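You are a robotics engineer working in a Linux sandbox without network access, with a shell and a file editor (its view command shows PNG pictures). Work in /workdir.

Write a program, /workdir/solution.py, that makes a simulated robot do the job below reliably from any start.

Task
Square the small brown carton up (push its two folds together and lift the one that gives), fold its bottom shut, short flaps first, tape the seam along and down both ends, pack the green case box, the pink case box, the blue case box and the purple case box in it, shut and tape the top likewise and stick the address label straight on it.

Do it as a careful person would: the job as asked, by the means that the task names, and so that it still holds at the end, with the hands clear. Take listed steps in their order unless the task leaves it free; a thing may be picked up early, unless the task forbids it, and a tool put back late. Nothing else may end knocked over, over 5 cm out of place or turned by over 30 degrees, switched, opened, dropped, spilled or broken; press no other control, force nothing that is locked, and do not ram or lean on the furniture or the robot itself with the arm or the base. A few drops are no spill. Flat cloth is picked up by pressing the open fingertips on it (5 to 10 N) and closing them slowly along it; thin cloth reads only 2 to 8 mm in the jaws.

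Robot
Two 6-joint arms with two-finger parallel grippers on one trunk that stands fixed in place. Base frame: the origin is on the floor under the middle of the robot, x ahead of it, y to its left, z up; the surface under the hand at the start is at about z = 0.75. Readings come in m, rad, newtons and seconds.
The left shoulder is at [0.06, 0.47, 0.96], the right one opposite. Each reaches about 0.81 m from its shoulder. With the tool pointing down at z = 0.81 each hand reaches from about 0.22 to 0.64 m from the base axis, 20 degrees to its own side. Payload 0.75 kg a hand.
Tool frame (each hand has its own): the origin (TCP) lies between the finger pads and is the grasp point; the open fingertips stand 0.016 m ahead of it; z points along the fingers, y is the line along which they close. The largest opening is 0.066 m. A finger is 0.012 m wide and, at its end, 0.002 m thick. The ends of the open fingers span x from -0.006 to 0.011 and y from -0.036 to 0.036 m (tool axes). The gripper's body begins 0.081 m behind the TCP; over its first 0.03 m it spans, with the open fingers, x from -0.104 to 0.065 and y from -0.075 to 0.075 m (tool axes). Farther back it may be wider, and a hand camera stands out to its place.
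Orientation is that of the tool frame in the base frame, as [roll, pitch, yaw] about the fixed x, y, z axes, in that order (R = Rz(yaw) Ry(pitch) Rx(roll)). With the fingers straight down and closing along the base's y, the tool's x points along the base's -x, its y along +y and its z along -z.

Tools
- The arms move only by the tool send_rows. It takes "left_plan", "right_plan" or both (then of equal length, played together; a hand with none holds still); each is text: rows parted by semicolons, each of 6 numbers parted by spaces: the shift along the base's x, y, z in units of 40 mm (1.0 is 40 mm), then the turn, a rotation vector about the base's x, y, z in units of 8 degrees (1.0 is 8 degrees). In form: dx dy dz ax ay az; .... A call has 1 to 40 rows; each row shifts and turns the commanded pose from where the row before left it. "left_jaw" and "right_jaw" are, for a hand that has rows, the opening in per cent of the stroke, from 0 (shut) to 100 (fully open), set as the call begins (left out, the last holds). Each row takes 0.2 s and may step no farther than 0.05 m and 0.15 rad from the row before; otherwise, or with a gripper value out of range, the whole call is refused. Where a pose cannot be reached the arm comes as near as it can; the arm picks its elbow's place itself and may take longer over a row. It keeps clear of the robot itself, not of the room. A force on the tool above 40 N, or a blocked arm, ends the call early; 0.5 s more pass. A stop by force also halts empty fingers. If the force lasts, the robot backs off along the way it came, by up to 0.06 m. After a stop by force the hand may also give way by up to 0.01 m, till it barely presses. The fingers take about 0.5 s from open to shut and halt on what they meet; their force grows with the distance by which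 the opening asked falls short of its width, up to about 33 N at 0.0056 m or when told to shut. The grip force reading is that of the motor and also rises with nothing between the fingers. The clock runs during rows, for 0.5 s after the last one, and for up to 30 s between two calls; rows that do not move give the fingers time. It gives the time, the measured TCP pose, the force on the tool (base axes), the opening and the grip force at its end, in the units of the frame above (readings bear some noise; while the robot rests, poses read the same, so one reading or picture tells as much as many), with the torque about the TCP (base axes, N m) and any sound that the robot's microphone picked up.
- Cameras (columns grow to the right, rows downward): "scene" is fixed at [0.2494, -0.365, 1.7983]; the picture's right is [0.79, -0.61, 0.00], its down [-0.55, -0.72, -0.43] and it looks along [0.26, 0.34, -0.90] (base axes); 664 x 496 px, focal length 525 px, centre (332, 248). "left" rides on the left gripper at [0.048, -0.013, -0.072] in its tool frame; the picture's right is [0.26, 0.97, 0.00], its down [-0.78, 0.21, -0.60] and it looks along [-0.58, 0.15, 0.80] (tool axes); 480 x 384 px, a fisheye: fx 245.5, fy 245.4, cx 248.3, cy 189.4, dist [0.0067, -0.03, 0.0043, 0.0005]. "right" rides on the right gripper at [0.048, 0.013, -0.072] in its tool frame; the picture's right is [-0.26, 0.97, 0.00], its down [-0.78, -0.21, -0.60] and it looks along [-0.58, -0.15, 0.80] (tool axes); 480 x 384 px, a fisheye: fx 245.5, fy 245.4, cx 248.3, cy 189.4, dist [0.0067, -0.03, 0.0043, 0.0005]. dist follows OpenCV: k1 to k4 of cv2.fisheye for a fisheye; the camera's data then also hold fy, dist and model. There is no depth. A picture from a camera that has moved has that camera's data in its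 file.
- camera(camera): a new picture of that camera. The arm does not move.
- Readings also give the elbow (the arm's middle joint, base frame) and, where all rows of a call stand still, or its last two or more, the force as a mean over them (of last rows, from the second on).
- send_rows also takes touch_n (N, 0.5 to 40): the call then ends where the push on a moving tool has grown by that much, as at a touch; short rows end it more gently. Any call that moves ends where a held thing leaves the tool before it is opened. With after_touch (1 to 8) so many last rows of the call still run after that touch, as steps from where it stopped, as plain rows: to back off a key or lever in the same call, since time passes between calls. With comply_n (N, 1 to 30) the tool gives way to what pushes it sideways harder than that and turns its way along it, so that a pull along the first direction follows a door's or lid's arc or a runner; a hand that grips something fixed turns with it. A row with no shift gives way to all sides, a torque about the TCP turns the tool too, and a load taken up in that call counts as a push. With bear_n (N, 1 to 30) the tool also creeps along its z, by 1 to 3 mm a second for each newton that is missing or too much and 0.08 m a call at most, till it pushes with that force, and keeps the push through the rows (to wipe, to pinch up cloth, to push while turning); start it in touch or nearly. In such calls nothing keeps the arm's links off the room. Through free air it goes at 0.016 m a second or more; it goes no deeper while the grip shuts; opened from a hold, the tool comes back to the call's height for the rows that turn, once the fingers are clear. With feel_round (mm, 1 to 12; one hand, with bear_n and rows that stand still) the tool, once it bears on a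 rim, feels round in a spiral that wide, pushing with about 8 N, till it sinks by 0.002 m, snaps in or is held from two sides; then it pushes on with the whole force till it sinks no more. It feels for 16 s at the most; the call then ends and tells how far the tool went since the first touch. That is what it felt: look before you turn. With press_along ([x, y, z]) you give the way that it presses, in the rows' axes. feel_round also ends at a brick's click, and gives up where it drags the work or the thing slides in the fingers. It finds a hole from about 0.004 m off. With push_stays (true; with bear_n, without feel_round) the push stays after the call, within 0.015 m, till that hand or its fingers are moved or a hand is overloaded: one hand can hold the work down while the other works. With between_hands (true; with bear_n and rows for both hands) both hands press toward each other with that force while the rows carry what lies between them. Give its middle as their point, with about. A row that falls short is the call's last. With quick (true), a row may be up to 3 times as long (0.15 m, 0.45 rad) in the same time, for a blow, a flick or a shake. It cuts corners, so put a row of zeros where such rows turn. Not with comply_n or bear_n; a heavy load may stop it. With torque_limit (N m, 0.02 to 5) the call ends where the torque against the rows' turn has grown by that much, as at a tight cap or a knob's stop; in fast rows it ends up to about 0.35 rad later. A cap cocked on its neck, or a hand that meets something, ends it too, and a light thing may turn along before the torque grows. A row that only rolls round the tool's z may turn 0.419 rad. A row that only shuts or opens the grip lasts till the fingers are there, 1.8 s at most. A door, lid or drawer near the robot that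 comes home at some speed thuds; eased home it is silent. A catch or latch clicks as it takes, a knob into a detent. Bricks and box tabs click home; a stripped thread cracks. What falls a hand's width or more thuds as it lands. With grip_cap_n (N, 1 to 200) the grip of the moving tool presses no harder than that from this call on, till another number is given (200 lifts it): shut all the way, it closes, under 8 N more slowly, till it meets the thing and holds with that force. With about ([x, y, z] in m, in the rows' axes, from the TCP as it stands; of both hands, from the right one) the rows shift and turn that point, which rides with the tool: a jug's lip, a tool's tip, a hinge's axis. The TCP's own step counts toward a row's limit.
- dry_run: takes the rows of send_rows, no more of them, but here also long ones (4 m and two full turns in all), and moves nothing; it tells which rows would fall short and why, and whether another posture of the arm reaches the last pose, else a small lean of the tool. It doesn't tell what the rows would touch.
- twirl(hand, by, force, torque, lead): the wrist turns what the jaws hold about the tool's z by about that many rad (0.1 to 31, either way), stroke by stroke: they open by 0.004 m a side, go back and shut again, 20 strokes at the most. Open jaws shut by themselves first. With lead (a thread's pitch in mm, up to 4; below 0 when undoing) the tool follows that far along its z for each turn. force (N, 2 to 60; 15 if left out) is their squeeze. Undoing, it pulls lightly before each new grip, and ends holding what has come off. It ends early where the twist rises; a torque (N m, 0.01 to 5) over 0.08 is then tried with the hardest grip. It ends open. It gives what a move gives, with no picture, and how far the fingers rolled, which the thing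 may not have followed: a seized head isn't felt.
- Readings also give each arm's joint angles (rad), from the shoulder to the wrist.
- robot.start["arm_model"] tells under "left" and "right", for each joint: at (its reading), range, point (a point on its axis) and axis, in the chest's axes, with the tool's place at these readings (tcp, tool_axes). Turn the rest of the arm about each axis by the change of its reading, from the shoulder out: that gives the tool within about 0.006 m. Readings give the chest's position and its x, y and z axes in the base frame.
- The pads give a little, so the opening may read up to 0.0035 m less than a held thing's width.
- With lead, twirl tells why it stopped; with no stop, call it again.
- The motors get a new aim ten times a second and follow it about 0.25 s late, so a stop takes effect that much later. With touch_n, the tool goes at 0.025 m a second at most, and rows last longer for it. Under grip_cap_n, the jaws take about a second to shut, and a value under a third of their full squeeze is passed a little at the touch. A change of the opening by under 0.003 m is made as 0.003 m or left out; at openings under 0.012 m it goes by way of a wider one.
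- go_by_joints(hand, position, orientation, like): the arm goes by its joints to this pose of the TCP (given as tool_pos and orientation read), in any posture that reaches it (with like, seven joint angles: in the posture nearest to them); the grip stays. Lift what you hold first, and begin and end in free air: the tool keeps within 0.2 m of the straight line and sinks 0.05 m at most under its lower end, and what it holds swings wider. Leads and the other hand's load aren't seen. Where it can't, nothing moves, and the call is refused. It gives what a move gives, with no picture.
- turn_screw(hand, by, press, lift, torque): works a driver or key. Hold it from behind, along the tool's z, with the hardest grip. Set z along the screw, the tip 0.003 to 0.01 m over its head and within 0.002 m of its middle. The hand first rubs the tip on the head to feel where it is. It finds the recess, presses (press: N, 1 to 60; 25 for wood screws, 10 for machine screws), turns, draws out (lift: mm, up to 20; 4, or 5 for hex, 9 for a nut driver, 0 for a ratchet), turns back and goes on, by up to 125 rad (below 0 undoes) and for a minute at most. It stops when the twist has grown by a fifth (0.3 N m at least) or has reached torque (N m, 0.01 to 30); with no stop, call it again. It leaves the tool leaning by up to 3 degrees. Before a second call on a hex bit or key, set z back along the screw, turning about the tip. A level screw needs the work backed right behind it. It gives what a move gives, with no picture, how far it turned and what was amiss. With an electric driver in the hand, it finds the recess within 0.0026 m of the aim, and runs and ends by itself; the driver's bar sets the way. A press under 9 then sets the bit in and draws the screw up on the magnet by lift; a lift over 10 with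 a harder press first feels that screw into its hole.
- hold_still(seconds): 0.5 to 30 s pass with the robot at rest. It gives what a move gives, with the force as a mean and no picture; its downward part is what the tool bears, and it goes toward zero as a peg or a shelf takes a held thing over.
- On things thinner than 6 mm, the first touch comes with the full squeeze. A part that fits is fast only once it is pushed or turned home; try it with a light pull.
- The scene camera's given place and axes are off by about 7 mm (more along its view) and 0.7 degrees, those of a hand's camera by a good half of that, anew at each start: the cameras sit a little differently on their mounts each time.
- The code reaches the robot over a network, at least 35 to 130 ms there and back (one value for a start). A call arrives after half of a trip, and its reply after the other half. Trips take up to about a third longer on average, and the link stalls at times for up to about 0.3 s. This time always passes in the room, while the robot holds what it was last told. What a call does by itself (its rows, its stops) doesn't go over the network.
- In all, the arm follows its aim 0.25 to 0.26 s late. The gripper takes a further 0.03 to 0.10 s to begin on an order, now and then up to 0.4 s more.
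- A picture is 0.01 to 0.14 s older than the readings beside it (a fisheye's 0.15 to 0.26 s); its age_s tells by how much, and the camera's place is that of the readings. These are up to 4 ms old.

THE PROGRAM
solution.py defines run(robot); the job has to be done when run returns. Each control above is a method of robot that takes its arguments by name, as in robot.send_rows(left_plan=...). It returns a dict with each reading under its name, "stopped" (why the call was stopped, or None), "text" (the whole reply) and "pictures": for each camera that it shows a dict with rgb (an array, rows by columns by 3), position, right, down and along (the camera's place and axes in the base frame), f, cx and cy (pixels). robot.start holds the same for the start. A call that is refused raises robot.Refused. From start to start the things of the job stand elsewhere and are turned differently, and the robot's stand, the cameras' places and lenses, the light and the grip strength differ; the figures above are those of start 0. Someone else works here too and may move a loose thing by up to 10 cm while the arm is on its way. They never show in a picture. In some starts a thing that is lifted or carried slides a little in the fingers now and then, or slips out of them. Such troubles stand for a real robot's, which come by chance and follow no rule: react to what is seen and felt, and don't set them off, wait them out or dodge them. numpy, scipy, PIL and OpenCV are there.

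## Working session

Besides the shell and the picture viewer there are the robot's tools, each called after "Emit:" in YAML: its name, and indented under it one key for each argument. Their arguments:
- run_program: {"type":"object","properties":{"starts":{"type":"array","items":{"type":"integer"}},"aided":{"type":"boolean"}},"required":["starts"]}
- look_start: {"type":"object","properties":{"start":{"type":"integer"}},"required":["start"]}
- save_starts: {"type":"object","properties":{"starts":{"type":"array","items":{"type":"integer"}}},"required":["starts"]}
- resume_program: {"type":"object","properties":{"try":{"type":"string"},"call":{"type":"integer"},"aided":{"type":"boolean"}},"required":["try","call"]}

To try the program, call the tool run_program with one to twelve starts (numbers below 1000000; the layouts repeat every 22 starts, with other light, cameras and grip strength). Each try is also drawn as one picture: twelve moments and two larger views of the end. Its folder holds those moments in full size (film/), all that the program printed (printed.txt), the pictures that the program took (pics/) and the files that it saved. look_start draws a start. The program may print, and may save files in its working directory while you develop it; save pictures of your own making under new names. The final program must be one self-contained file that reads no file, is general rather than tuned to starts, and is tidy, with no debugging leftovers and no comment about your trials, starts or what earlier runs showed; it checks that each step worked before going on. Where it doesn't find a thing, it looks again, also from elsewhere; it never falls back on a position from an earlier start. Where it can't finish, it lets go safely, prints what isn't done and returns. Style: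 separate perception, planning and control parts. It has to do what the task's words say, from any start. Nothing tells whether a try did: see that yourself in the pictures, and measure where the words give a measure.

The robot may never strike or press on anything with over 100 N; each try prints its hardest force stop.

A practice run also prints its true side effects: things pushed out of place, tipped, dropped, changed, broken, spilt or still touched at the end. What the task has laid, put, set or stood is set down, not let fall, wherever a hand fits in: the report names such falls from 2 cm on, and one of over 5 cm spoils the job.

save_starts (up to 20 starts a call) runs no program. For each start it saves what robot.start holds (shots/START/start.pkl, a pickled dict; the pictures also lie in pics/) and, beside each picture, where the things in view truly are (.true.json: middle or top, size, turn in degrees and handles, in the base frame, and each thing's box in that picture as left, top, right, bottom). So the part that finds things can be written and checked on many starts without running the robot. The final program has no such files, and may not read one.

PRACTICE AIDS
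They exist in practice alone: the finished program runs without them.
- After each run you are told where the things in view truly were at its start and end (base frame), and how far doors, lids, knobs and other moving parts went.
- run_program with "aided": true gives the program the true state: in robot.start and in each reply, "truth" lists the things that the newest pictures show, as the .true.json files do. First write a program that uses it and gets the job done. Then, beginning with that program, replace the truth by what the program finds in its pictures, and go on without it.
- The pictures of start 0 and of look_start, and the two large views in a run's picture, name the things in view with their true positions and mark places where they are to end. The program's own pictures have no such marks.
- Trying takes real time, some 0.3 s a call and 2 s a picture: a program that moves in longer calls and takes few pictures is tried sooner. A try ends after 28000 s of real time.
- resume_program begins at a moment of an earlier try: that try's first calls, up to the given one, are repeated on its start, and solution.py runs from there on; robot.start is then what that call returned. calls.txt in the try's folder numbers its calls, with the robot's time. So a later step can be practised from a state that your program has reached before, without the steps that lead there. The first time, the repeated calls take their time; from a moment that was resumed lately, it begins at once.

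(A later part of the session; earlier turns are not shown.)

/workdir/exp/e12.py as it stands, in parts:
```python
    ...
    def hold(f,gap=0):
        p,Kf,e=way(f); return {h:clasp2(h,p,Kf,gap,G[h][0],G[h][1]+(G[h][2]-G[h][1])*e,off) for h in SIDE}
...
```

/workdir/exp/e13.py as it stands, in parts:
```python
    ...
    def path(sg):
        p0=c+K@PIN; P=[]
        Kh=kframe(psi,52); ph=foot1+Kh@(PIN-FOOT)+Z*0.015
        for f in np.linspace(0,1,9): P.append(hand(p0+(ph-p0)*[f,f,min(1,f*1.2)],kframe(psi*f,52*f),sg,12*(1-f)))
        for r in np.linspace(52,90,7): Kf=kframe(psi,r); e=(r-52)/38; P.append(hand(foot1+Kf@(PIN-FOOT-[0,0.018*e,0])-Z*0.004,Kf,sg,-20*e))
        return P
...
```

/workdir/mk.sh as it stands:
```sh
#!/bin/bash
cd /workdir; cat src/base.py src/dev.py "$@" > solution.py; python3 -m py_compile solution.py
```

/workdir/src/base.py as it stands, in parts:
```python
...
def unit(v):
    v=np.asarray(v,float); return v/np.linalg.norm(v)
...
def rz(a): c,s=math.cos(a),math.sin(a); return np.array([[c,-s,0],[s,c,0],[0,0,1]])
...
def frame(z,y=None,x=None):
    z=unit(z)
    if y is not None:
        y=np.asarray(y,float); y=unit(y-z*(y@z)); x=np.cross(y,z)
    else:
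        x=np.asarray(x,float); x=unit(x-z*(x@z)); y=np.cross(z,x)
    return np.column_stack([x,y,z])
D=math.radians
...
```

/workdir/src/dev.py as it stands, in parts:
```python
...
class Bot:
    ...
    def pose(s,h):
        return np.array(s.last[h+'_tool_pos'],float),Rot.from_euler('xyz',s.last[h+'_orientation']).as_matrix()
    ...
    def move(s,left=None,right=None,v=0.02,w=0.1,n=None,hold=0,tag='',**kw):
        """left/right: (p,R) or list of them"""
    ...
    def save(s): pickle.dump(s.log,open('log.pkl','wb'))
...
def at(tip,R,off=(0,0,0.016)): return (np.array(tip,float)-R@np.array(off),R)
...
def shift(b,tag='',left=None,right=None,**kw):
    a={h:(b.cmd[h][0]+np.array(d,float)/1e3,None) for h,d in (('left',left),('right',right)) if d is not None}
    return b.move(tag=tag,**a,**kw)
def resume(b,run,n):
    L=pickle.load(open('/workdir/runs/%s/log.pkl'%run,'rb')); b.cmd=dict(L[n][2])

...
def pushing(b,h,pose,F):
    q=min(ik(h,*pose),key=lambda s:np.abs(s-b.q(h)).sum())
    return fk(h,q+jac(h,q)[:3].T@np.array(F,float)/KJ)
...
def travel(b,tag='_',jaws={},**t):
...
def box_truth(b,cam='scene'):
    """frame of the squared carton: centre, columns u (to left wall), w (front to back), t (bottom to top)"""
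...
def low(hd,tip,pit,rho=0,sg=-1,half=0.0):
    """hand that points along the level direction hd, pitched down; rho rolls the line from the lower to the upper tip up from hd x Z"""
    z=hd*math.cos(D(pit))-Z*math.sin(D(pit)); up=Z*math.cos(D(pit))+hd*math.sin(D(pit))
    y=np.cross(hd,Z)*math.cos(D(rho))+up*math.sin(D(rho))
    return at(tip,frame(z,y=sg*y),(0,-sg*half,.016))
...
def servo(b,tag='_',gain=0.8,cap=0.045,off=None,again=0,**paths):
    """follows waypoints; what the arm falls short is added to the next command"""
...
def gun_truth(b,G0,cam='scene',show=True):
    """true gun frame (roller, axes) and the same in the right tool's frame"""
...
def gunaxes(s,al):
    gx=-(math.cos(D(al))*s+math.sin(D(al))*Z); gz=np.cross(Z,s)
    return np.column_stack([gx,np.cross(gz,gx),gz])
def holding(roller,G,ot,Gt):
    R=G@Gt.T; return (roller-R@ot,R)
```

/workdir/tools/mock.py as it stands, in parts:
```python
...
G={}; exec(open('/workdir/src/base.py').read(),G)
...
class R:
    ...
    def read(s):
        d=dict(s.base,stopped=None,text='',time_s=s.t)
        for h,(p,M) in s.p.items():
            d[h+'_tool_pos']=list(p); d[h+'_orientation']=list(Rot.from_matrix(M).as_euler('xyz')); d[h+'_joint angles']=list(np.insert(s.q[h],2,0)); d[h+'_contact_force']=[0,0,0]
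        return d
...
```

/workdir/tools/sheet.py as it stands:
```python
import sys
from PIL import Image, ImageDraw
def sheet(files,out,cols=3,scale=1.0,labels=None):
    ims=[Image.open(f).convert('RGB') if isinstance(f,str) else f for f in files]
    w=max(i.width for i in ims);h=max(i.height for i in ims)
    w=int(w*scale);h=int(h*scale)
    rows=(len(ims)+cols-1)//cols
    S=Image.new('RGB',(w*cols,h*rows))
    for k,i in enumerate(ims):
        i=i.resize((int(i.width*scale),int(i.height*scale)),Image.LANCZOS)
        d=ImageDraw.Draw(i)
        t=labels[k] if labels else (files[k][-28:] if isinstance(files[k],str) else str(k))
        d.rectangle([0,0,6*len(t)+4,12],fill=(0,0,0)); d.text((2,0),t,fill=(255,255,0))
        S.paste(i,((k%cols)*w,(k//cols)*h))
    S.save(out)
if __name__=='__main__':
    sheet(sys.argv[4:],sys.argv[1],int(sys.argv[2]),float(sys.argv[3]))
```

View /workdir/view/a.png

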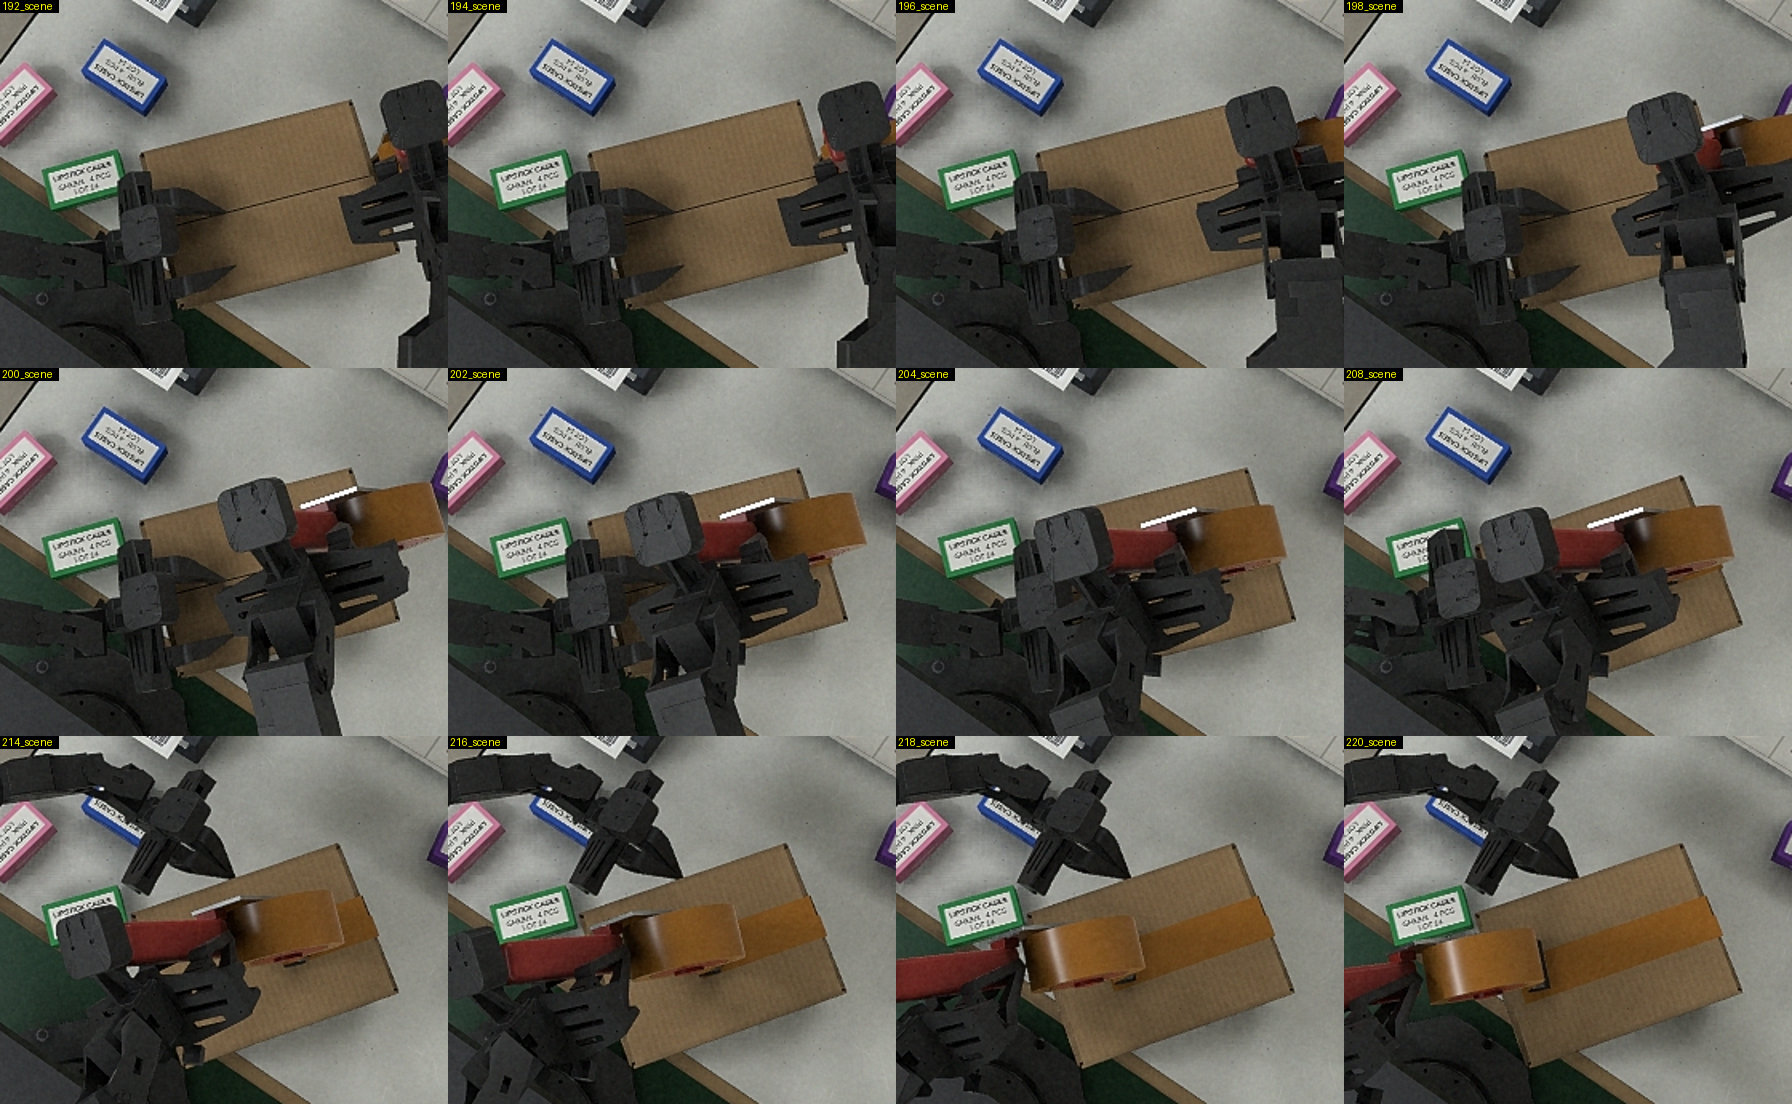

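View /workdir/runs/047_start1/pics/243_left.png

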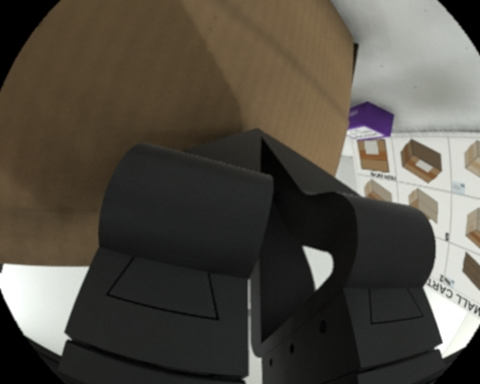

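```bash
cd /workdir; cat exp/e27.py; cat exp/e28.py; cat exp/e13.py
```

```text
def run(robot):
    b=Bot(robot); resume(b,'023_start1',21)
    c,s,n=stand_frame(b)
    pin=lambda c,psi,z: (c+rz(D(psi))@-X*0.087+Z*(0.0505+z),rz(D(psi))@frame([0,math.sin(D(15)),-math.cos(D(15))],y=-X))
    servo(b,'pin',again=1,right=[pin(c,30,0.115),pin(c,30,0.07)]); b.move(tag='_',right=(None,None),n=7,right_jaw=0,grip_cap_n=12)
    c1=np.array([0.43,-0.18,c[2]])
    servo(b,'slide',again=1,v=0.01,right=[pin(c+(c1-c)*f,30+16*f,0.076) for f in (0.33,0.66,1)])
    b.move(tag='_',right=(None,None),n=3,right_jaw=50,grip_cap_n=200); shift(b,'_',None,[0,0,60],n=4); shift(b,'_',None,[-40,-140,0],n=6)
    c,s,n=stand_frame(b)
    P=lambda a,nn,z: c+s*a/1e3+n*nn/1e3+Z*(0.0505+z/1e3)
    YAW={'left':0,'right':-14}
    def short(h,phi,out=0.0):
        e=s*SIDE[h]; a=D(phi); r=0.062
        tip=c+Z*0.047+e*0.12+r*(-e*math.sin(a)+Z*math.cos(a))+(e*math.cos(a)+Z*math.sin(a))*(0.007+out)
        return low(rz(D(np.interp(phi,[0,30,70,85],[-28,-17,-5,0])*(h=='right')))@-e,tip,np.interp(phi,[0,90,140],[42,48,60]))
    def seq(f,args,**k): return {h:[f(h,*(a if isinstance(a,tuple) else (a,)),**k) for a in args] for h in SIDE}
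    def fork(h,a,r,z,p,rho,g,F=0):
        e=s*SIDE[h]; m=-n*SIDE[h]; tip=c+e*a/1e3+m*(0.085-r/1e3)+Z*(0.0505+z/1e3)
        t=low(rz(D(YAW[h]))@-e,tip,p,180-rho,1,g/2e3+0.001)
        return pushing(b,h,t,[0,0,-F]) if F else t
    def jaws(g): return {h+'_jaw':g/.66 for h in SIDE}
    pre={h:short(h,0,0.02) for h in SIDE}
    travel(b,jaws={'left':0,'right':0},**{h:(pre[h][0]+s*SIDE[h]*0.005+Z*0.015,pre[h][1]) for h in SIDE}); reach(b,'pre',**pre)
    for tag,ph in (('70',(0,15,30,45,60,70)),('back',(50,30)),('150',(50,70,90,110,125,140,150))):
        b.move(tag='_',v=0.010,**seq(short,ph))
    box_truth(b); b.take(b.r.hold_still(seconds=10))
    b.move(tag='_',v=0.015,**seq(short,[120,100,80,(60,0.02),(40,0.04)]))
    c,s,n=stand_frame(b)
    b.move(tag='_',**jaws(66),**seq(fork,[(135,60,85,32,8,66)]))
    o=servo(b,'fork',again=1,**seq(fork,[(130,44,65,32,15,66),(100,42,45,32,15,66)]))
    servo(b,'_',off=o,v=0.01,**seq(fork,[(94,42,20,30,15,66),(92,42,5,30,20,66)]))
    b.move(tag='down',v=0.01,**seq(fork,[(92,42,-5,30,25,66)],F=13)); box_truth(b)
    b.move(tag='r100',w=0.07,**seq(fork,[(92,r,-5,30,q,66) for q,r in ((35,42),(48,42),(60,43),(75,44),(90,45),(100,46))],F=13)); box_truth(b)
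    for g in (56,48,40): b.move(tag='_',n=3,**jaws(g),**seq(fork,[(92,46,-5,30,100,g)],F=13))
    c,s,n=stand_frame(b)
    def onflap(sd,a,r,ph,gap=0):
        t=3.5+gap; ph=D(ph)
        return P(a,sd*(85-r*math.sin(ph)+t*math.cos(ph)),r*math.cos(ph)+t*math.sin(ph))
    nrm=lambda sd,ph: -sd*n*math.cos(D(ph))-Z*math.sin(D(ph))
    R=lambda tip: low(rz(D(-40))@s,tip,50,180,1,0)
    L=lambda tip,p=45,g=56: low(-s,tip+n*(g/2e3+0.002),p,180,1,0)
    b.move(tag='open',n=4,right_jaw=100,left=fork('left',92,46,-5,30,100,40,18),right=fork('right',92,44,4,30,90,66))
    b.move(tag='out',v=0.02,right=[fork('right',120,44,8,30,80,66),fork('right',150,44,20,30,70,66),R(P(-160,50,95))])
    box_truth(b)
    b.move(tag='_',right_jaw=0,right=[R(onflap(1,-60,80,25,60))])
    o=servo(b,'pre',again=1,right=R(onflap(1,0,62,28,12)))
    b.move(tag='near',v=0.01,right=[pushing(b,'right',R(onflap(1,0,62,ph,2)),nrm(1,ph)*6) for ph in (28,39,50,60,70,80,90)]+[pushing(b,'right',R(onflap(1,0,62,90)),-Z*14)])
    box_truth(b)
    b.move(tag='open',n=4,left_jaw=100,left=fork('left',92,44,4,30,90,66))
    b.move(tag='out',v=0.02,left=[fork('left',120,44,8,30,80,66),fork('left',165,44,20,30,70,66),fork('left',165,30,90,35,60,66)])
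    box_truth(b)
    b.move(tag='_',left_jaw=56/.66,left=[L(onflap(-1,120,90,30,50))])
    o=servo(b,'pre',again=1,left=L(onflap(-1,95,60,32,12)))
    b.move(tag='far',v=0.01,left=[pushing(b,'left',L(onflap(-1,95,60,ph),np.interp(ph,[44,90],[45,26])),nrm(-1,ph)*6) for ph in (32,44,52,60,70,80,90)]+[pushing(b,'left',L(onflap(-1,95,60,90),26),-Z*16)])
    box_truth(b)
    shift(b,'_',None,[0,0,120],n=5,right_jaw=70)
    box_truth(b)
    b.save()
def run(robot):
    b=Bot(robot); resume(b,'043_start1',-1)
    c=np.array([0.431,-0.112,0.886]); s=rz(D(48))@Y; n=np.cross(Z,s)
    P=lambda a,nn,z: c+s*a/1e3+n*nn/1e3+Z*(0.054+z/1e3)
    G=rz(D(5)); o=np.array([0.499,-0.503,0.779])+G@[0.1415,-0.0505,0]; tau=41
    R=G@frame([math.sin(D(tau)),0,-math.cos(D(tau))],y=[0,-1,0]); mid=o+G@[-0.19,0.0335,0]
    deep=(0.029-0.005-0.006*math.sin(D(tau)))/math.cos(D(tau))-0.016; p=mid+R[:,2]*deep
    print([np.degrees(q).astype(int) for q in ik('right',p,R)])
    Q=[Q for m,Q in chains('right',[(p+Z*z,R) for z in (0,.03,.06,.09,.12)]) if Q[0,3]+Q[0,5]<0][0]; print(np.degrees(Q).astype(int)[::2].tolist())
    b.move(tag='_',right=(np.array([0.42,-0.42,1.05]),None),right_jaw=70); goq(b,'right',Q[-1])
    servo(b,'at',again=2,right=[(p+Z*0.07,R),(p+Z*0.03,R),(p,R)]); b.cam('right')
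    b.move(right=(None,None),n=4,right_jaw=0,tag='grip'); gun_truth(b,G)
    shift(b,'_',None,[0,0,140],n=8); gun_truth(b,G); b.take(b.r.hold_still(seconds=6))
    _,_,ot,Gt=gun_truth(b,G) or (0,0,R.T@(o-p),R.T@G); b.cam('right')
    k2=holding(P(-200,0,0),gunaxes(s,65),ot,Gt); q0=near('right',b.cmd['right'],b.q('right')); q1=sol('right',k2)
    def gunat(q): p,R=fk('right',q); G=R@Gt; return p+R@ot,G
    qm=q0+(q1-q0)*[0.1,0.4,0.4,0.55,0.75,0]; qm[5]=D(-90)-qm[3]
    for a,e in ((q0,qm),(qm,q1)):
        for f in (0,.33,.66): o,G=gunat(a+(e-a)*f); print(np.round(o*1e3),'al %.0f up %.2f gz %.2f'%(math.degrees(math.asin(-G[2,0])),G[2,1],G[2,2]))
    travelq(b,'up',right=qm); gun_truth(b,gunat(qm)[1]); b.cam('right')
    travelq(b,'toA',right=q1); print(np.degrees(b.q('right')).astype(int))
    gun_truth(b,gunaxes(s,65)); b.cam('right')
    b.save()
def run(robot):
    b=Bot(robot)
    b.move(right=(b.cmd['right'][0]+[0,-0.05,0.08],None),tag='_')
    c,K=box_truth(b); c1=np.array([0.44,-0.15,0.886]); psi=35
    PIN=np.array([0,.087,-.105]); FOOT=np.array([0,-.087,.1355])
    def hand(p,Kf,sg,extra=0): return (p,frame(Kf[:,2],y=sg*Kf[:,1])@rx(D(extra)*sg))
    K1=kframe(psi,90); foot1=c1+K1@FOOT
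    def path(sg):
        p0=c+K@PIN; P=[]
        Kh=kframe(psi,52); ph=foot1+Kh@(PIN-FOOT)+Z*0.015
        for f in np.linspace(0,1,9): P.append(hand(p0+(ph-p0)*[f,f,min(1,f*1.2)],kframe(psi*f,52*f),sg,12*(1-f)))
        for r in np.linspace(52,90,7): Kf=kframe(psi,r); e=(r-52)/38; P.append(hand(foot1+Kf@(PIN-FOOT-[0,0.018*e,0])-Z*0.004,Kf,sg,-20*e))
        return P
    print([(sg,best('right',path(sg))[0],path(sg)[0][1][:,2]) for sg in (1,-1)])
    sg=max((1,-1),key=lambda s:best('right',path(s))[0]); P=path(sg); Q=best('right',P)[1]; print(np.degrees(Q[[0,8,-1]]).astype(int))
    pre=(P[0][0]-K[:,2]*0.065,P[0][1]); up=(pre[0]+Z*0.1,pre[1])
    travelq(b,jaws={'right':70},right=best('right',[P[0],pre,up])[1][-1])
    reach(b,'pre',right=pre); b.cam('right'); reach(b,'in',right=P[0])
    b.move(right=(None,None),n=7,right_jaw=0,grip_cap_n=10,tag='grip'); box_truth(b)
    b.move(right=P[1:5],v=0.012,w=0.06,tag='lift'); box_truth(b)
    b.move(right=P[5:9],v=0.012,w=0.06,tag='hang'); box_truth(b)
    b.move(right=P[9:13],v=0.012,w=0.06,tag='arc'); box_truth(b)
    b.move(right=P[13:],v=0.012,w=0.06,tag='stand'); box_truth(b)
    b.move(right=(None,None),n=4,right_jaw=50,tag='open'); shift(b,'out',None,[0,0,60],n=4); box_truth(b); b.cam('right')
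    b.save()
```

```bash
cd /workdir
sed -n '1,3p;170,200p' runs/047_start1/calls.txt | cut -c1-110; cat tools/mock.py
```

```text
1 3.2 s send_rows
2 4.3 s send_rows
3 5.1 s send_rows
170 219.4 s camera
171 220.6 s send_rows
172 220.6 s camera
173 222.4 s send_rows
174 223.8 s send_rows
175 224.5 s send_rows
176 224.6 s camera
177 228.2 s send_rows
178 229.2 s send_rows
179 229.9 s send_rows
180 232.9 s send_rows
181 234.6 s send_rows
182 234.7 s camera
183 236.5 s send_rows
184 236.5 s camera
185 238.1 s send_rows
186 238.2 s camera
187 239.8 s send_rows
188 239.8 s camera
189 241.4 s send_rows
190 241.5 s camera
191 242.8 s send_rows
192 242.8 s camera
193 244.0 s send_rows
194 244.0 s camera
195 245.5 s send_rows
196 245.6 s camera
197 247.1 s send_rows
198 247.2 s camera
199 249.2 s send_rows
200 249.3 s camera
"""kinematic stand-in: python3 tools/mock.py RUN LOGINDEX  (runs solution.py; truth and pictures are frozen from that log entry on)"""
import sys,pickle,glob,os,numpy as np
from scipy.spatial.transform import Rotation as Rot
G={}; exec(open('/workdir/src/base.py').read(),G)
L=pickle.load(open(glob.glob('/workdir/runs/%s*/log.pkl'%sys.argv[1])[0],'rb')); n=int(sys.argv[2]); n%=len(L)
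class Refused(Exception): pass
class R:
    Refused=Refused
    def __init__(s):
        s.base=dict(next(e[1] for e in L[n::-1] if 'left_tool_pos' in e[1]))
        s.p={h:(np.array(s.base[h+'_tool_pos']),Rot.from_euler('xyz',s.base[h+'_orientation']).as_matrix()) for h in G['SIDE']}
        s.q={h:np.delete(np.array(s.base[h+'_joint angles']),2) for h in s.p}; s.t=0; s.start=s.read(); s.start['pictures']=L[0][1].get('pictures',{})
    def read(s):
        d=dict(s.base,stopped=None,text='',time_s=s.t)
        for h,(p,M) in s.p.items():
            d[h+'_tool_pos']=list(p); d[h+'_orientation']=list(Rot.from_matrix(M).as_euler('xyz')); d[h+'_joint angles']=list(np.insert(s.q[h],2,0)); d[h+'_contact_force']=[0,0,0]
        return d
    def send_rows(s,**k):
        for h in s.p:
            if h+'_plan' not in k: continue
            rows=[np.array(r.split(),float) for r in k[h+'_plan'].split(';')]; assert len(rows)<=40; bad=0
            for r in rows:
                d=r[:3]*.04; w=np.radians(r[3:]*8); assert np.linalg.norm(d)<=.05 and np.linalg.norm(w)<=.15,(d,w)
                s.p[h]=(s.p[h][0]+d,Rot.from_rotvec(w).as_matrix()@s.p[h][1]); S=G['ik'](h,*s.p[h])
                if S:
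                    q=min(S,key=lambda q:np.abs(q-s.q[h]).sum())
                    if np.abs(q-s.q[h]).max()>0.6: print('   !! jump',h,np.degrees(s.q[h]).astype(int),np.degrees(q).astype(int))
                    s.q[h]=q
                else: bad+=1
            if bad: print('   !! out of reach',h,bad,'of',len(rows),np.degrees(s.q[h]).astype(int))
        s.t+=.2*len(rows)+.5; return s.read()
    def go_by_joints(s,hand,position,orientation,like=None):
        s.p[hand]=(np.array(position),Rot.from_euler('xyz',orientation).as_matrix()); S=G['ik'](hand,*s.p[hand]); q0=s.q[hand] if like is None else np.delete(like,2)
        s.q[hand]=min(S,key=lambda q:np.abs(q-q0).sum()); return s.read()
    def hold_still(s,seconds): return s.read()
    def camera(s,camera):
        d=s.read(); order=L[n:]+L[n::-1]
        e=next((e[1] for e in order if camera in e[1].get('pictures',{}) and e[1].get('truth')),None) or next((e[1] for e in order if camera in e[1].get('pictures',{})),{'pictures':{camera:None}})
        d['pictures']=e['pictures']; d['truth']=e.get('truth',[]); return d
os.makedirs('/tmp/mock',exist_ok=True); os.chdir('/tmp/mock')
import runpy; runpy.run_path('/workdir/solution.py')['run'](R())
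```

```bash
cd /workdir; cat > exp/e31.py <<'E'
def run(robot):
    b=Bot(robot); resume(b,'047_start1',39); b.cmd['left']=b.pose('left')
    c=np.array([0.4157,-0.1153,0.886]); s=rz(D(53))@Y; n=np.cross(Z,s)
    P=lambda a,nn,z: c+s*a/1e3+n*nn/1e3+Z*(0.053+z/1e3)
    _,_,ot,Gt=gun_truth(b,gunaxes(s,45),show=False); ot=np.array([.096,.04,.152])
    def gp(a,z,al,d=(0,0)): G=gunaxes(s,al); return holding(P(a+d[0],0,z+d[1]),G,ot,Gt)
    def go(a,z,al,d,**k):
        n0=len(b.log); b.move(tag='_',right=gp(a,z,al,d),v=0.01); h=[l[1].get('heard') for l in b.log[n0:] if l[1].get('heard')]; gap=b.last['right_finger_gap']; e=b.pose('right')[0]-gp(a,z,al,d)[0]
        g=gun_truth(b,gunaxes(s,al),show=False); T=b.truth
        print('#%d'%n0,(a,z,al,d),'->',g and np.round([(g[0]-P(0,0,0))@e*1e3 for e in (s,n,Z)]).astype(int),g and 'al %.0f nod %.0f'%(math.degrees(math.asin(-g[1][2,0])),math.degrees(math.asin(g[3][1,0]))),'gap %.1f'%(gap*1e3),'e',np.round([e@u*1e3 for u in (s,n,Z)]).astype(int),h,T['small brown carton']['centre'])
        return g
    shift(b,'_',[10,20,10],n=3); shift(b,'_',[0,0,70],n=4)
    L=lambda z: low(rz(D(-50))@-s,P(-10,-52,z+5),40,180,1,0)
    servo(b,'L',again=1,left=L(12))
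    r=b.move(tag='press',left=(None,None),n=12,bear_n=14,press_along=[0,0,-1],push_stays=True)
    for x in ((80,12,46,(-10,-35)),(115,12,42,(-10,-35)),(135,10,38,(0,-25)),(140,0,34,(0,-15)),(136,-15,30,(-8,-5)),(136,-30,27,(-12,0)),(136,-45,25,(-15,0)),(136,-60,25,(-15,0))):
        go(*x)
    for al in (35,45,55,65):
        go(136,-60,al,(-15,0))
    go(136,-70,70,(-5,0)); go(170,-70,65,(0,0)); go(200,20,60,(0,0))
    b.move(tag='_',right=gp(60,90,55)); b.cmd['left']=b.pose('left'); shift(b,'_',[0,0,70],n=4)
    cam=P(230,-60,-10); t=P(123,0,-50); 
    travel(b,left=at(P(200,-50,-20),frame(unit(t-cam)+[0,0,-0.2],x=-Z))); b.cam('left'); box_truth(b)
    b.save()
E
./mk.sh exp/e31.py; python3 tools/mock.py 047 39 | grep '!!\|rror'
```

```text
(no output)
```

Emit:
resume_program:
  try: "047_start1"
  call: 186
  aided: true

```text
start 1: the program ran to its end; ended at 276 s after 41 calls; force stops 1, the hardest at 40 N; side effects: order gun is still touched; picture: runs/048_start1/film.png
truly, at the start (base frame, m): green case box middle [0.346, 0.102, 0.769], turned -41.0 degrees; small brown carton inside top [0.435, -0.085, 0.838], turned -90.0 degrees; pink case box middle [0.376, 0.24, 0.769], turned 170.0 degrees; blue case box middle [0.487, 0.139, 0.769], turned 90.0 degrees; purple case box middle [0.692, -0.273, 0.769], turned -83.0 degrees; address label middle [0.625, 0.16, 0.825], turned -90.0 degrees; small brown carton back bottom flap middle [0.386, -0.255, 0.762], turned to 0.0 degrees (shut 90.0, open 0.0); small brown carton front bottom flap middle [0.386, -0.085, 0.752], turned to 0.0 degrees (shut 90.0, open 0.0); small brown carton back wall middle [0.48, -0.255, 0.762], turned to 178.0 degrees (shut 90.0, open 0.0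); small brown carton left bottom flap middle [0.39, -0.05, 0.759], turned to 0.0 degrees (shut 90.0, open 0.0); small brown carton left wall middle [0.48, -0.05, 0.759], turned to 2.0 degrees (shut 90.0, open 0.0); small brown carton back top flap middle [0.574, -0.255, 0.762], turned to 0.0 degrees (shut 90.0, open 0.0); small brown carton front top flap middle [0.574, -0.085, 0.752], turned to 0.0 degrees (shut 90.0, open 0.0); small brown carton left top flap middle [0.57, -0.05, 0.759], turned to 0.0 degrees (shut 90.0, open 0.0); red tape gun middle [0.499, -0.503, 0.779], turned 5.0 degrees; label feeder middle [0.651, 0.16, 0.787], turned -90.0 degrees
truly, at the end (base frame, m): small brown carton middle [0.366, -0.183, 0.886], turned -37.0 degrees; green case box middle [0.346, 0.102, 0.769], turned -41.0 degrees; small brown carton inside top [0.418, -0.114, 0.931], turned -37.0 degrees; pink case box middle [0.376, 0.24, 0.769], turned 170.0 degrees; blue case box middle [0.487, 0.139, 0.769], turned 90.0 degrees; purple case box middle [0.692, -0.273, 0.769], turned -83.0 degrees; address label middle [0.625, 0.16, 0.825], turned -90.0 degrees; red tape gun middle [0.33, -0.063, 1.152], turned -61.0 degrees; small brown carton left wall middle [0.32, -0.039, 0.886], turned to 91.0 degrees (shut 90.0, open 0.0); small brown carton left bottom flap middle [0.355, -0.065, 0.933], turned to 90.0 degrees (shut 90.0, open 0.0); small brown carton left top flap middle [0.321, -0.04, 0.796], turned to 1.2 degrees (shut 90.0, open 0.0); small brown carton back bottom flap middle [0.442, -0.077, 0.936], turned to 90.3 degrees (shut 90.0, open 0.0); small brown carton back wall middle [0.468, -0.043, 0.886], turned to 89.0 degrees (shut 90.0, open 0.0); small brown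 carton front bottom flap middle [0.392, -0.149, 0.937], turned to 90.3 degrees (shut 90.0, open 0.0); small brown carton back top flap middle [0.465, -0.048, 0.792], turned to 8.2 degrees (shut 90.0, open 0.0); small brown carton front top flap middle [0.365, -0.184, 0.793], turned to -0.4 degrees (shut 90.0, open 0.0)
truly, parts that move: small brown carton back bottom flap turns from 90 (shut) to 0 (open) degrees: 0 at the start, 0 to 90.3 on the way, 90.3 at the end; small brown carton front bottom flap turns from 90 (shut) to 0 (open) degrees: 0 at the start, 0 to 90.3 on the way, 90.3 at the end; small brown carton back wall turns from 90 (shut) to 0 (open) degrees: 178 at the start, 89 to 178 on the way, 89 at the end; small brown carton left bottom flap turns from 90 (shut) to 0 (open) degrees: 0 at the start, 0 to 90.1 on the way, 90 at the end; small brown carton left wall turns from 90 (shut) to 0 (open) degrees: 2 at the start, 2 to 91 on the way, 91 at the end; small brown carton back top flap turns from 90 (shut) to 0 (open) degrees: 0 at the start, 0 to 8.2 on the way, 8.2 at the end; small brown carton front top flap turns from 90 (shut) to 0 (open) degrees: 0 at the start, -0.4 to 0 on the way, -0.4 at the end; small brown carton left top flap turns from 90 (shut) to 0 (open) degrees: 0 at the start, 0 to 1.2 on the way, 1.2 at the end
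L      #5 t243 | L err(1 0 -3) off(-2 -3 5) F(-5 7 0) g0
press  #6 t246 | L 458 -73 945 e(6 -2 -24) r(-2 -1 1) F(7 -7 15) g0.0 
#7 (80, 12, 46, (-10, -35)) -> [33 -3 12] al 35 nod -5 gap 23.0 e [-4 -5 13] ['rip'] [0.366, -0.183, 0.886]
#9 (115, 12, 42, (-10, -35)) -> [64  3 11] al 32 nod -5 gap 23.0 e [-10  -2  13] ['rip'] [0.369, -0.179, 0.886]
#11 (135, 10, 38, (0, -25)) -> [101   7  11] al 29 nod -5 gap 23.0 e [-7 -1  6] ['rip'] [0.37, -0.177, 0.886]
#13 (140, 0, 34, (0, -15)) -> [107   6  11] al 25 nod -5 gap 23.0 e [-6 -1  5] [] [0.371, -0.176, 0.886]
#15 (136, -15, 30, (-8, -5)) -> [106   3   9] al 22 nod -4 gap 23.0 e [ 0 -1 10] [] [0.372, -0.175, 0.886]
#17 (136, -30, 27, (-12, 0)) -> [100   1  10] al 18 nod -5 gap 23.0 e [ 1 -2 15] [] [0.373, -0.173, 0.886]
#19 (136, -45, 25, (-15, 0)) -> [96 -1 10] al 13 nod -7 gap 25.6 e [ 2 -2 19] [] [0.375, -0.171, 0.885]
#21 (136, -60, 25, (-15, 0)) -> [91 -3 10] al 8 nod -10 gap 29.5 e [ 2 -3 21] [] [0.375, -0.171, 0.885]
#23 (136, -60, 35, (-15, 0)) -> [80 -5  9] al 16 nod -12 gap 32.0 e [ 3 -4 16] [] [0.375, -0.171, 0.885]
#25 (136, -60, 45, (-15, 0)) -> [69 -7  9] al 26 nod -12 gap 32.4 e [ 0 -4 23] [] [0.375, -0.171, 0.885]
#27 (136, -60, 55, (-15, 0)) -> [61 -7  9] al 36 nod -12 gap 32.4 e [-2 -5 32] ['rip'] [0.375, -0.171, 0.885]
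#29 (136, -60, 65, (-15, 0)) -> [ 54 -11   9] al 45 nod -13 gap 32.8 e [-1 -5 40] ['rip'] [0.375, -0.171, 0.885]
  STOP stopped in row 1 (right hand): the force on the tool passed its limit at 40 N (the readings are from after the stop); the commanded pose is now the measured one
#31 (136, -70, 70, (-5, 0)) -> [ 62 -13   9] al 51 nod -6 gap 24.8 e [-7 -7 57] ['rip'] [0.374, -0.173, 0.886]
  STOP stopped in row 9 (right hand): the arm was blocked; the commanded pose is now the measured one
#33 (170, -70, 65, (0, 0)) -> [99 -8 10] al 50 nod -6 gap 25.2 e [-21  -4  59] ['rip'] [0.371, -0.176, 0.886]
#35 (200, 20, 60, (0, 0)) -> [211  16  10] al 65 nod 4 gap 22.0 e [ 2  4 -6] [] [0.366, -0.183, 0.886]
   K [ 417 -113  886] psi 53 t [-0. -0. -1.] th [91.0] bb90 bt8 fb90 ft0 lb90 lt1
```

```bash
cd /workdir; python3 - <<'E'
s=open('exp/e31.py').read()
s=s.replace("holding(P(a+d[0],0,z+d[1]),G,ot,Gt)","holding(P(a-d[1],0,z)-G[:,1]*d[0]/1e3,G,ot,Gt)")
i=s.index("    for x in ((80"); j=s.index("    b.move(tag='_',right=gp(60,90,55))")
s=s[:i]+"""    for x in ((80,12,46,(40,0)),(112,12,42,(40,0)),(128,12,38,(30,0)),(142,6,34,(18,0)),(145,-8,30,(5,0)),(136,-15,28,(0,8)),(136,-35,26,(0,15)),(136,-55,25,(0,15))):
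        go(*x)
    for al in (35,45,55,65):
        go(136,-55,al,(0,15))
    go(136,-65,70,(0,10)); go(170,-65,65,(0,0)); go(200,20,60,(0,0))
"""+s[j:]
s=s.replace("; ot=np.array([.096,.04,.152])","; Gt=Gt@rz(D(-2)); ot=np.array([.096,.04,.152])").replace("bear_n=14","bear_n=10")
open('exp/e32.py','w').write(s)
E
./mk.sh exp/e32.py; python3 tools/mock.py 047 39 | grep '!!\|rror'
```

```text
(no output)
```

Emit:
resume_program:
  try: "047_start1"
  call: 186
  aided: true

```text
start 1: the program ran to its end; ended at 275 s after 41 calls; force stops 0; side effects: order gun is still touched; picture: runs/049_start1/film.png
truly, at the start (base frame, m): green case box middle [0.346, 0.102, 0.769], turned -41.0 degrees; small brown carton inside top [0.435, -0.085, 0.838], turned -90.0 degrees; pink case box middle [0.376, 0.24, 0.769], turned 170.0 degrees; blue case box middle [0.487, 0.139, 0.769], turned 90.0 degrees; purple case box middle [0.692, -0.273, 0.769], turned -83.0 degrees; address label middle [0.625, 0.16, 0.825], turned -90.0 degrees; small brown carton back bottom flap middle [0.386, -0.255, 0.762], turned to 0.0 degrees (shut 90.0, open 0.0); small brown carton front bottom flap middle [0.386, -0.085, 0.752], turned to 0.0 degrees (shut 90.0, open 0.0); small brown carton back wall middle [0.48, -0.255, 0.762], turned to 178.0 degrees (shut 90.0, open 0.0); small brown carton left bottom flap middle [0.39, -0.05, 0.759], turned to 0.0 degrees (shut 90.0, open 0.0); small brown carton left wall middle [0.48, -0.05, 0.759], turned to 2.0 degrees (shut 90.0, open 0.0); small brown carton back top flap middle [0.574, -0.255, 0.762], turned to 0.0 degrees (shut 90.0, open 0.0); small brown carton front top flap middle [0.574, -0.085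, 0.752], turned to 0.0 degrees (shut 90.0, open 0.0); small brown carton left top flap middle [0.57, -0.05, 0.759], turned to 0.0 degrees (shut 90.0, open 0.0); red tape gun middle [0.499, -0.503, 0.779], turned 5.0 degrees; label feeder middle [0.651, 0.16, 0.787], turned -90.0 degrees
truly, at the end (base frame, m): small brown carton middle [0.4, -0.21, 0.886], turned -33.0 degrees; green case box middle [0.346, 0.102, 0.769], turned -41.0 degrees; small brown carton inside top [0.448, -0.137, 0.931], turned -33.0 degrees; pink case box middle [0.376, 0.24, 0.769], turned 170.0 degrees; blue case box middle [0.487, 0.139, 0.769], turned 90.0 degrees; purple case box middle [0.692, -0.273, 0.769], turned -83.0 degrees; address label middle [0.625, 0.16, 0.825], turned -90.0 degrees; red tape gun middle [0.329, -0.056, 1.143], turned -58.0 degrees; small brown carton left wall middle [0.344, -0.07, 0.886], turned to 91.0 degrees (shut 90.0, open 0.0); small brown carton left top flap middle [0.345, -0.071, 0.796], turned to 1.2 degrees (shut 90.0, open 0.0); small brown carton left bottom flap middle [0.381, -0.093, 0.933], turned to 90.0 degrees (shut 90.0, open 0.0); small brown carton back wall middle [0.493, -0.063, 0.886], turned to 89.0 degrees (shut 90.0, open 0.0); small brown carton back bottom flap middle [0.469, -0.099, 0.936], turned to 90.3 degrees (shut 90.0, open 0.0); small brown carton back top flap middle [0.489, -0.068, 0.792], turned to 7.7 degrees (shut 90.0, open 0.0); small brown carton front bottom flap middle [0.424, -0.174, 0.937], turned to 90.1 degrees (shut 90.0, open 0.0); small brown carton front top flap middle [0.4, -0.21, 0.793], turned to 0.1 degrees (shut 90.0, open 0.0)
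truly, parts that move: small brown carton back bottom flap turns from 90 (shut) to 0 (open) degrees: 0 at the start, 0 to 90.3 on the way, 90.3 at the end; small brown carton front bottom flap turns from 90 (shut) to 0 (open) degrees: 0 at the start, 0 to 90.1 on the way, 90.1 at the end; small brown carton back wall turns from 90 (shut) to 0 (open) degrees: 178 at the start, 89 to 178 on the way, 89 at the end; small brown carton left bottom flap turns from 90 (shut) to 0 (open) degrees: 0 at the start, 0 to 90 on the way, 90 at the end; small brown carton left wall turns from 90 (shut) to 0 (open) degrees: 2 at the start, 2 to 91 on the way, 91 at the end; small brown carton back top flap turns from 90 (shut) to 0 (open) degrees: 0 at the start, 0 to 15 on the way, 7.7 at the end; small brown carton front top flap turns from 90 (shut) to 0 (open) degrees: 0 at the start, 0 to 0.1 on the way, 0.1 at the end; small brown carton left top flap turns from 90 (shut) to 0 (open) degrees: 0 at the start, 0 to 1.2 on the way, 1.2 at the end
L      #5 t243 | L err(1 -1 -4) off(-2 -3 6) F(-3 5 0) g0
press  #6 t246 | L 457 -72 945 e(5 -1 -24) r(-1 -1 0) F(8 -8 11) g0.0 
#7 (80, 12, 46, (40, 0)) -> [70  0 11] al 34 nod -4 gap 22.7 e [-8 -5  6] ['rip'] [0.366, -0.183, 0.886]
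#9 (112, 12, 42, (40, 0)) -> [101   2  11] al 31 nod -4 gap 23.0 e [-9 -3  9] ['rip'] [0.367, -0.181, 0.886]
#11 (128, 12, 38, (30, 0)) -> [115   5  12] al 28 nod -5 gap 23.0 e [-6 -1  3] [] [0.368, -0.181, 0.886]
#13 (142, 6, 34, (18, 0)) -> [148  10 -28] al 34 nod 4 gap 22.0 e [  0   1 -14] [] [0.368, -0.181, 0.886]
#15 (145, -8, 30, (5, 0)) -> [146  10 -30] al 31 nod 3 gap 22.0 e [  0   1 -10] [] [0.368, -0.181, 0.886]
#17 (136, -15, 28, (0, 8)) -> [134  11 -44] al 29 nod 4 gap 22.0 e [  9   3 -22] [] [0.369, -0.182, 0.886]
#19 (136, -35, 26, (0, 15)) -> [131  12 -58] al 30 nod 5 gap 22.0 e [  8   5 -10] [] [0.372, -0.183, 0.886]
#21 (136, -55, 25, (0, 15)) -> [132  10 -80] al 30 nod 6 gap 22.3 e [  8   4 -10] [] [0.372, -0.184, 0.886]
#23 (136, -55, 35, (0, 15)) -> [132  12 -94] al 38 nod 6 gap 22.3 e [ 10   2 -31] [] [0.373, -0.184, 0.886]
#25 (136, -55, 45, (0, 15)) -> [138  12 -88] al 48 nod 6 gap 22.3 e [ 14   3 -25] [] [0.373, -0.184, 0.886]
#27 (136, -55, 55, (0, 15)) -> [138  10 -83] al 58 nod 6 gap 22.3 e [ 12   1 -22] [] [0.388, -0.192, 0.886]
#29 (136, -55, 65, (0, 15)) -> [145   7 -76] al 69 nod 6 gap 22.3 e [ 16   1 -17] [] [0.394, -0.194, 0.886]
#31 (136, -65, 70, (0, 10)) -> [145   4 -78] al 73 nod 6 gap 22.3 e [ 12   0 -11] [] [0.407, -0.2, 0.886]
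#33 (170, -65, 65, (0, 0)) -> [173  12 -83] al 68 nod 6 gap 22.3 e [ -2   5 -15] ['snap'] [0.407, -0.2, 0.886]
#35 (200, 20, 60, (0, 0)) -> [208   8   1] al 63 nod 6 gap 22.3 e [  2   0 -14] [] [0.407, -0.2, 0.886]
   K [ 447 -136  886] psi 58 t [-0. -0. -1.] th [91.0] bb90 bt7 fb90 ft0 lb90 lt1
```

```bash
cd /workdir; ls runs/049_start1/pics | tail -4; python3 - <<'E'
import glob,sys; sys.path.insert(0,'tools')
from PIL import Image
from sheet import sheet
f=sorted(glob.glob('runs/049_start1/pics/*left.png'))[-1]
fs=sorted(glob.glob('runs/049_start1/pics/*scene.png'))
ims=[Image.open(f).convert('RGB').resize((720,576))]+[Image.open(g).convert('RGB').crop((200,170,480,394)).resize((720,576),Image.BICUBIC) for g in (fs[-8],fs[-3],fs[-1])]
sheet(ims,'view/a.png',2,1.0,['l','a','b','c'])
E
```

```text
262_left.json
262_left.png
263_scene.json
263_scene.png
```

View /workdir/view/a.png

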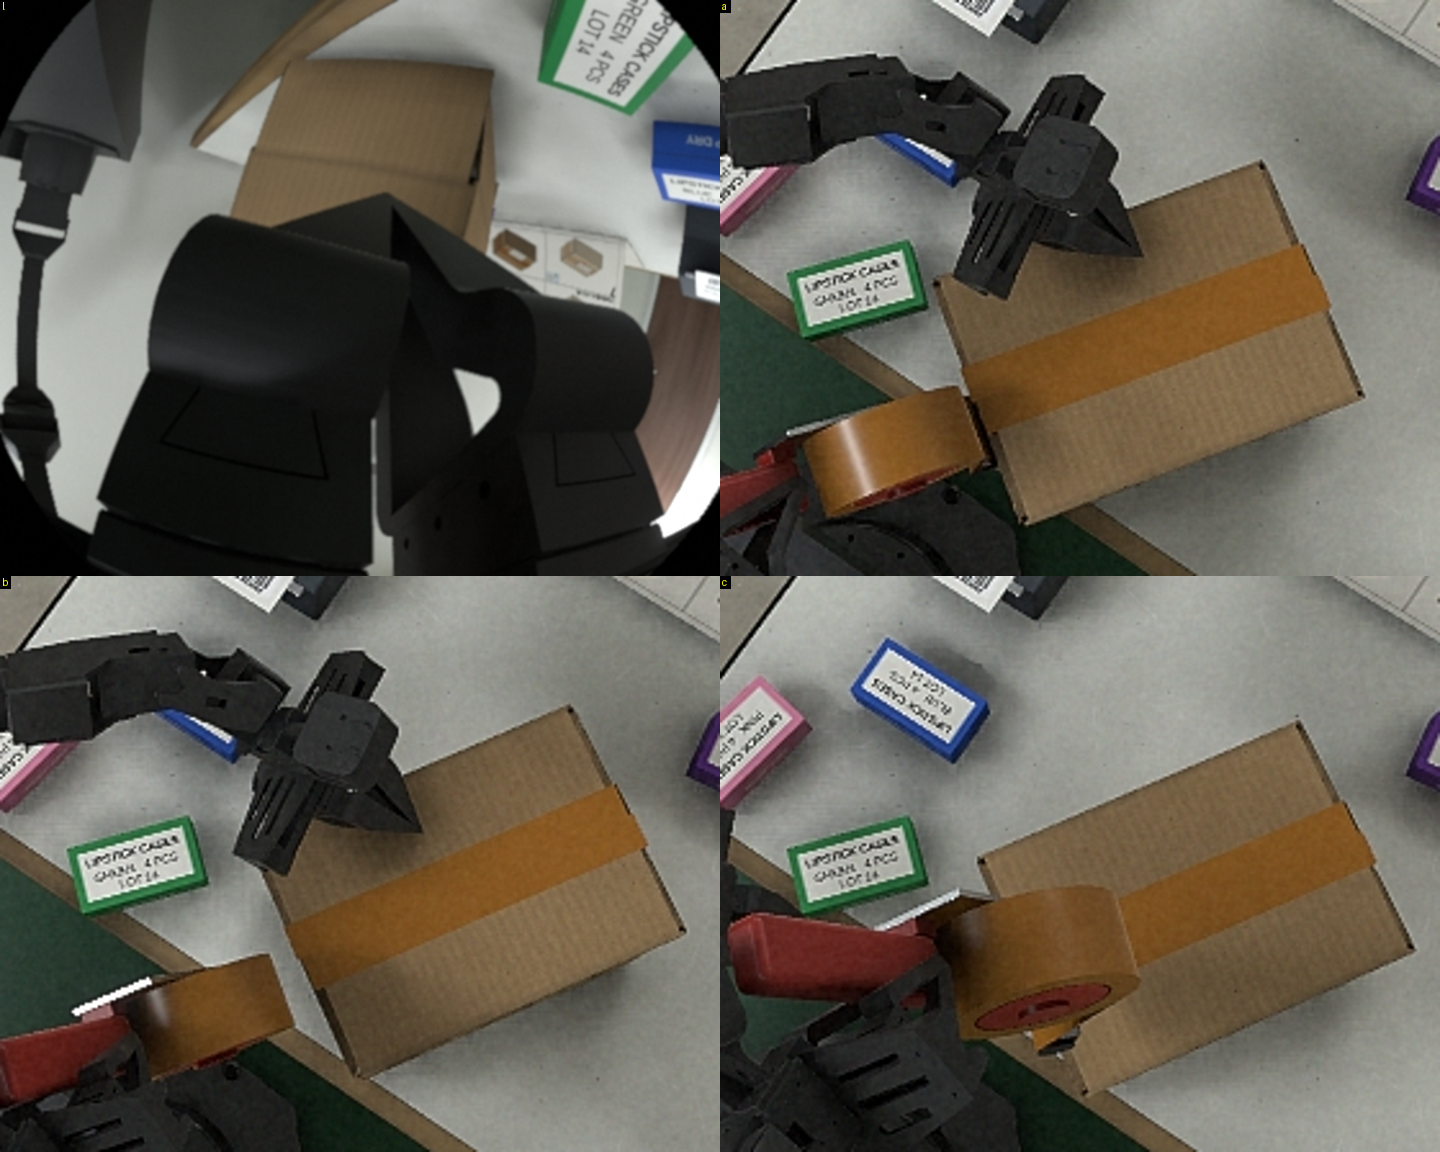

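```bash
cd /workdir; python3 - <<'E'
import pickle
for r in ('046','047','048','049'):
    L=pickle.load(open('/workdir/runs/%s_start1/log.pkl'%r,'rb'))
    print(r,[(i,l[1]['heard']) for i,l in enumerate(L) if l[1].get('heard')])
print([l[1]['text'] for l in L if l[1].get('heard')=='snap'][0])
E
cat > exp/e33.py <<'E'
def run(robot):
    b=Bot(robot); resume(b,'049_start1',-1)
    c=np.array([0.447,-0.136,0.886]); s=rz(D(58))@Y; n=np.cross(Z,s)
    P=lambda a,nn,z: c+s*a/1e3+n*nn/1e3+Z*(0.053+z/1e3)
    b.move(tag='_',left=at(P(165,0,10),frame(-s-Z*0.25,x=-Z)),left_jaw=100); b.cam('left')
    b.move(tag='_',left=at(P(165,0,20),frame(-s-Z*0.7,x=-Z))); b.cam('left')
    b.save()
E
./mk.sh exp/e33.py; python3 tools/mock.py 049 -1 | grep '!!\|rror'; tail -1 runs/049_start1/calls.txt
```

```text
046 [(11, 'rip'), (15, 'rip'), (17, 'rip'), (23, 'rip'), (31, 'snap')]
047 [(12, 'rip'), (16, 'rip'), (18, 'rip'), (20, 'rip'), (22, 'rip'), (26, 'rip'), (27, 'rip'), (34, 'rip'), (36, 'rip'), (38, 'rip'), (40, 'rip'), (42, 'rip'), (48, 'rip'), (52, 'rip'), (62, 'snap')]
048 [(7, 'rip'), (9, 'rip'), (11, 'rip'), (27, 'rip'), (29, 'rip'), (31, 'rip'), (33, 'rip')]
049 [(7, 'rip'), (9, 'rip'), (33, 'snap')]
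time_s: 264.8
left_tool_pos: [0.457, -0.0726, 0.9431]
left_orientation: [3.11, 0.913, 1.607]
left_contact_force: [0.4, 0.1, 12.9]
left_still pressing with: 10
left_moment: [0.07, 0.11, -0.18]
left_finger_gap: 0.0
left_finger_force: 23.3
left_joint angles: [0.785, 0.775, 0.0, 1.025, 0.84, 0.763, -1.187]
left_elbow: [0.238, 0.292, 1.133]
right_tool_pos: [0.2344, 0.0035, 1.036]
right_orientation: [-2.581, 0.499, -1.878]
right_contact_force: [-0.8, -12.4, -8.0]
right_moment: [0.23, 0.24, 0.13]
right_finger_gap: 0.0223
right_finger_force: 32.0
right_joint angles: [1.457, 0.264, 0.0, 1.473, -0.719, 1.145, 0.56]
right_elbow: [0.0751, -0.3353, 1.234]
right joints allow a turn about the tool's z of: [2.443, -3.491]
chest position: [-0.0001, 0.0001, 0.9601]
chest axes: [[1.0, 0.0, 0.0001], [0.0, 1.0, 0.0], [-0.0001, 0.0, 1.0]]
heard: snap
stops so far: 2, the hardest at 40 N
   !! jump left [  58   10  132  162   22 -167] [ 62  12 130   2 -23  -2]
227 275.4 s camera
```

```bash
cd /workdir; cat > exp/e33.py <<'E'
def run(robot):
    b=Bot(robot); resume(b,'049_start1',-1)
    b.move(tag='_',left=(None,None),n=3,left_jaw=100); b.cam('left')
    shift(b,'_',[0,0,50],n=3); b.cam('left')
    shift(b,'_',[-10,0,35],n=3); b.cam('left')
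    b.save()
E
./mk.sh exp/e33.py; python3 tools/mock.py 049 -1 | grep '!!\|rror'
```

```text
(no output)
```

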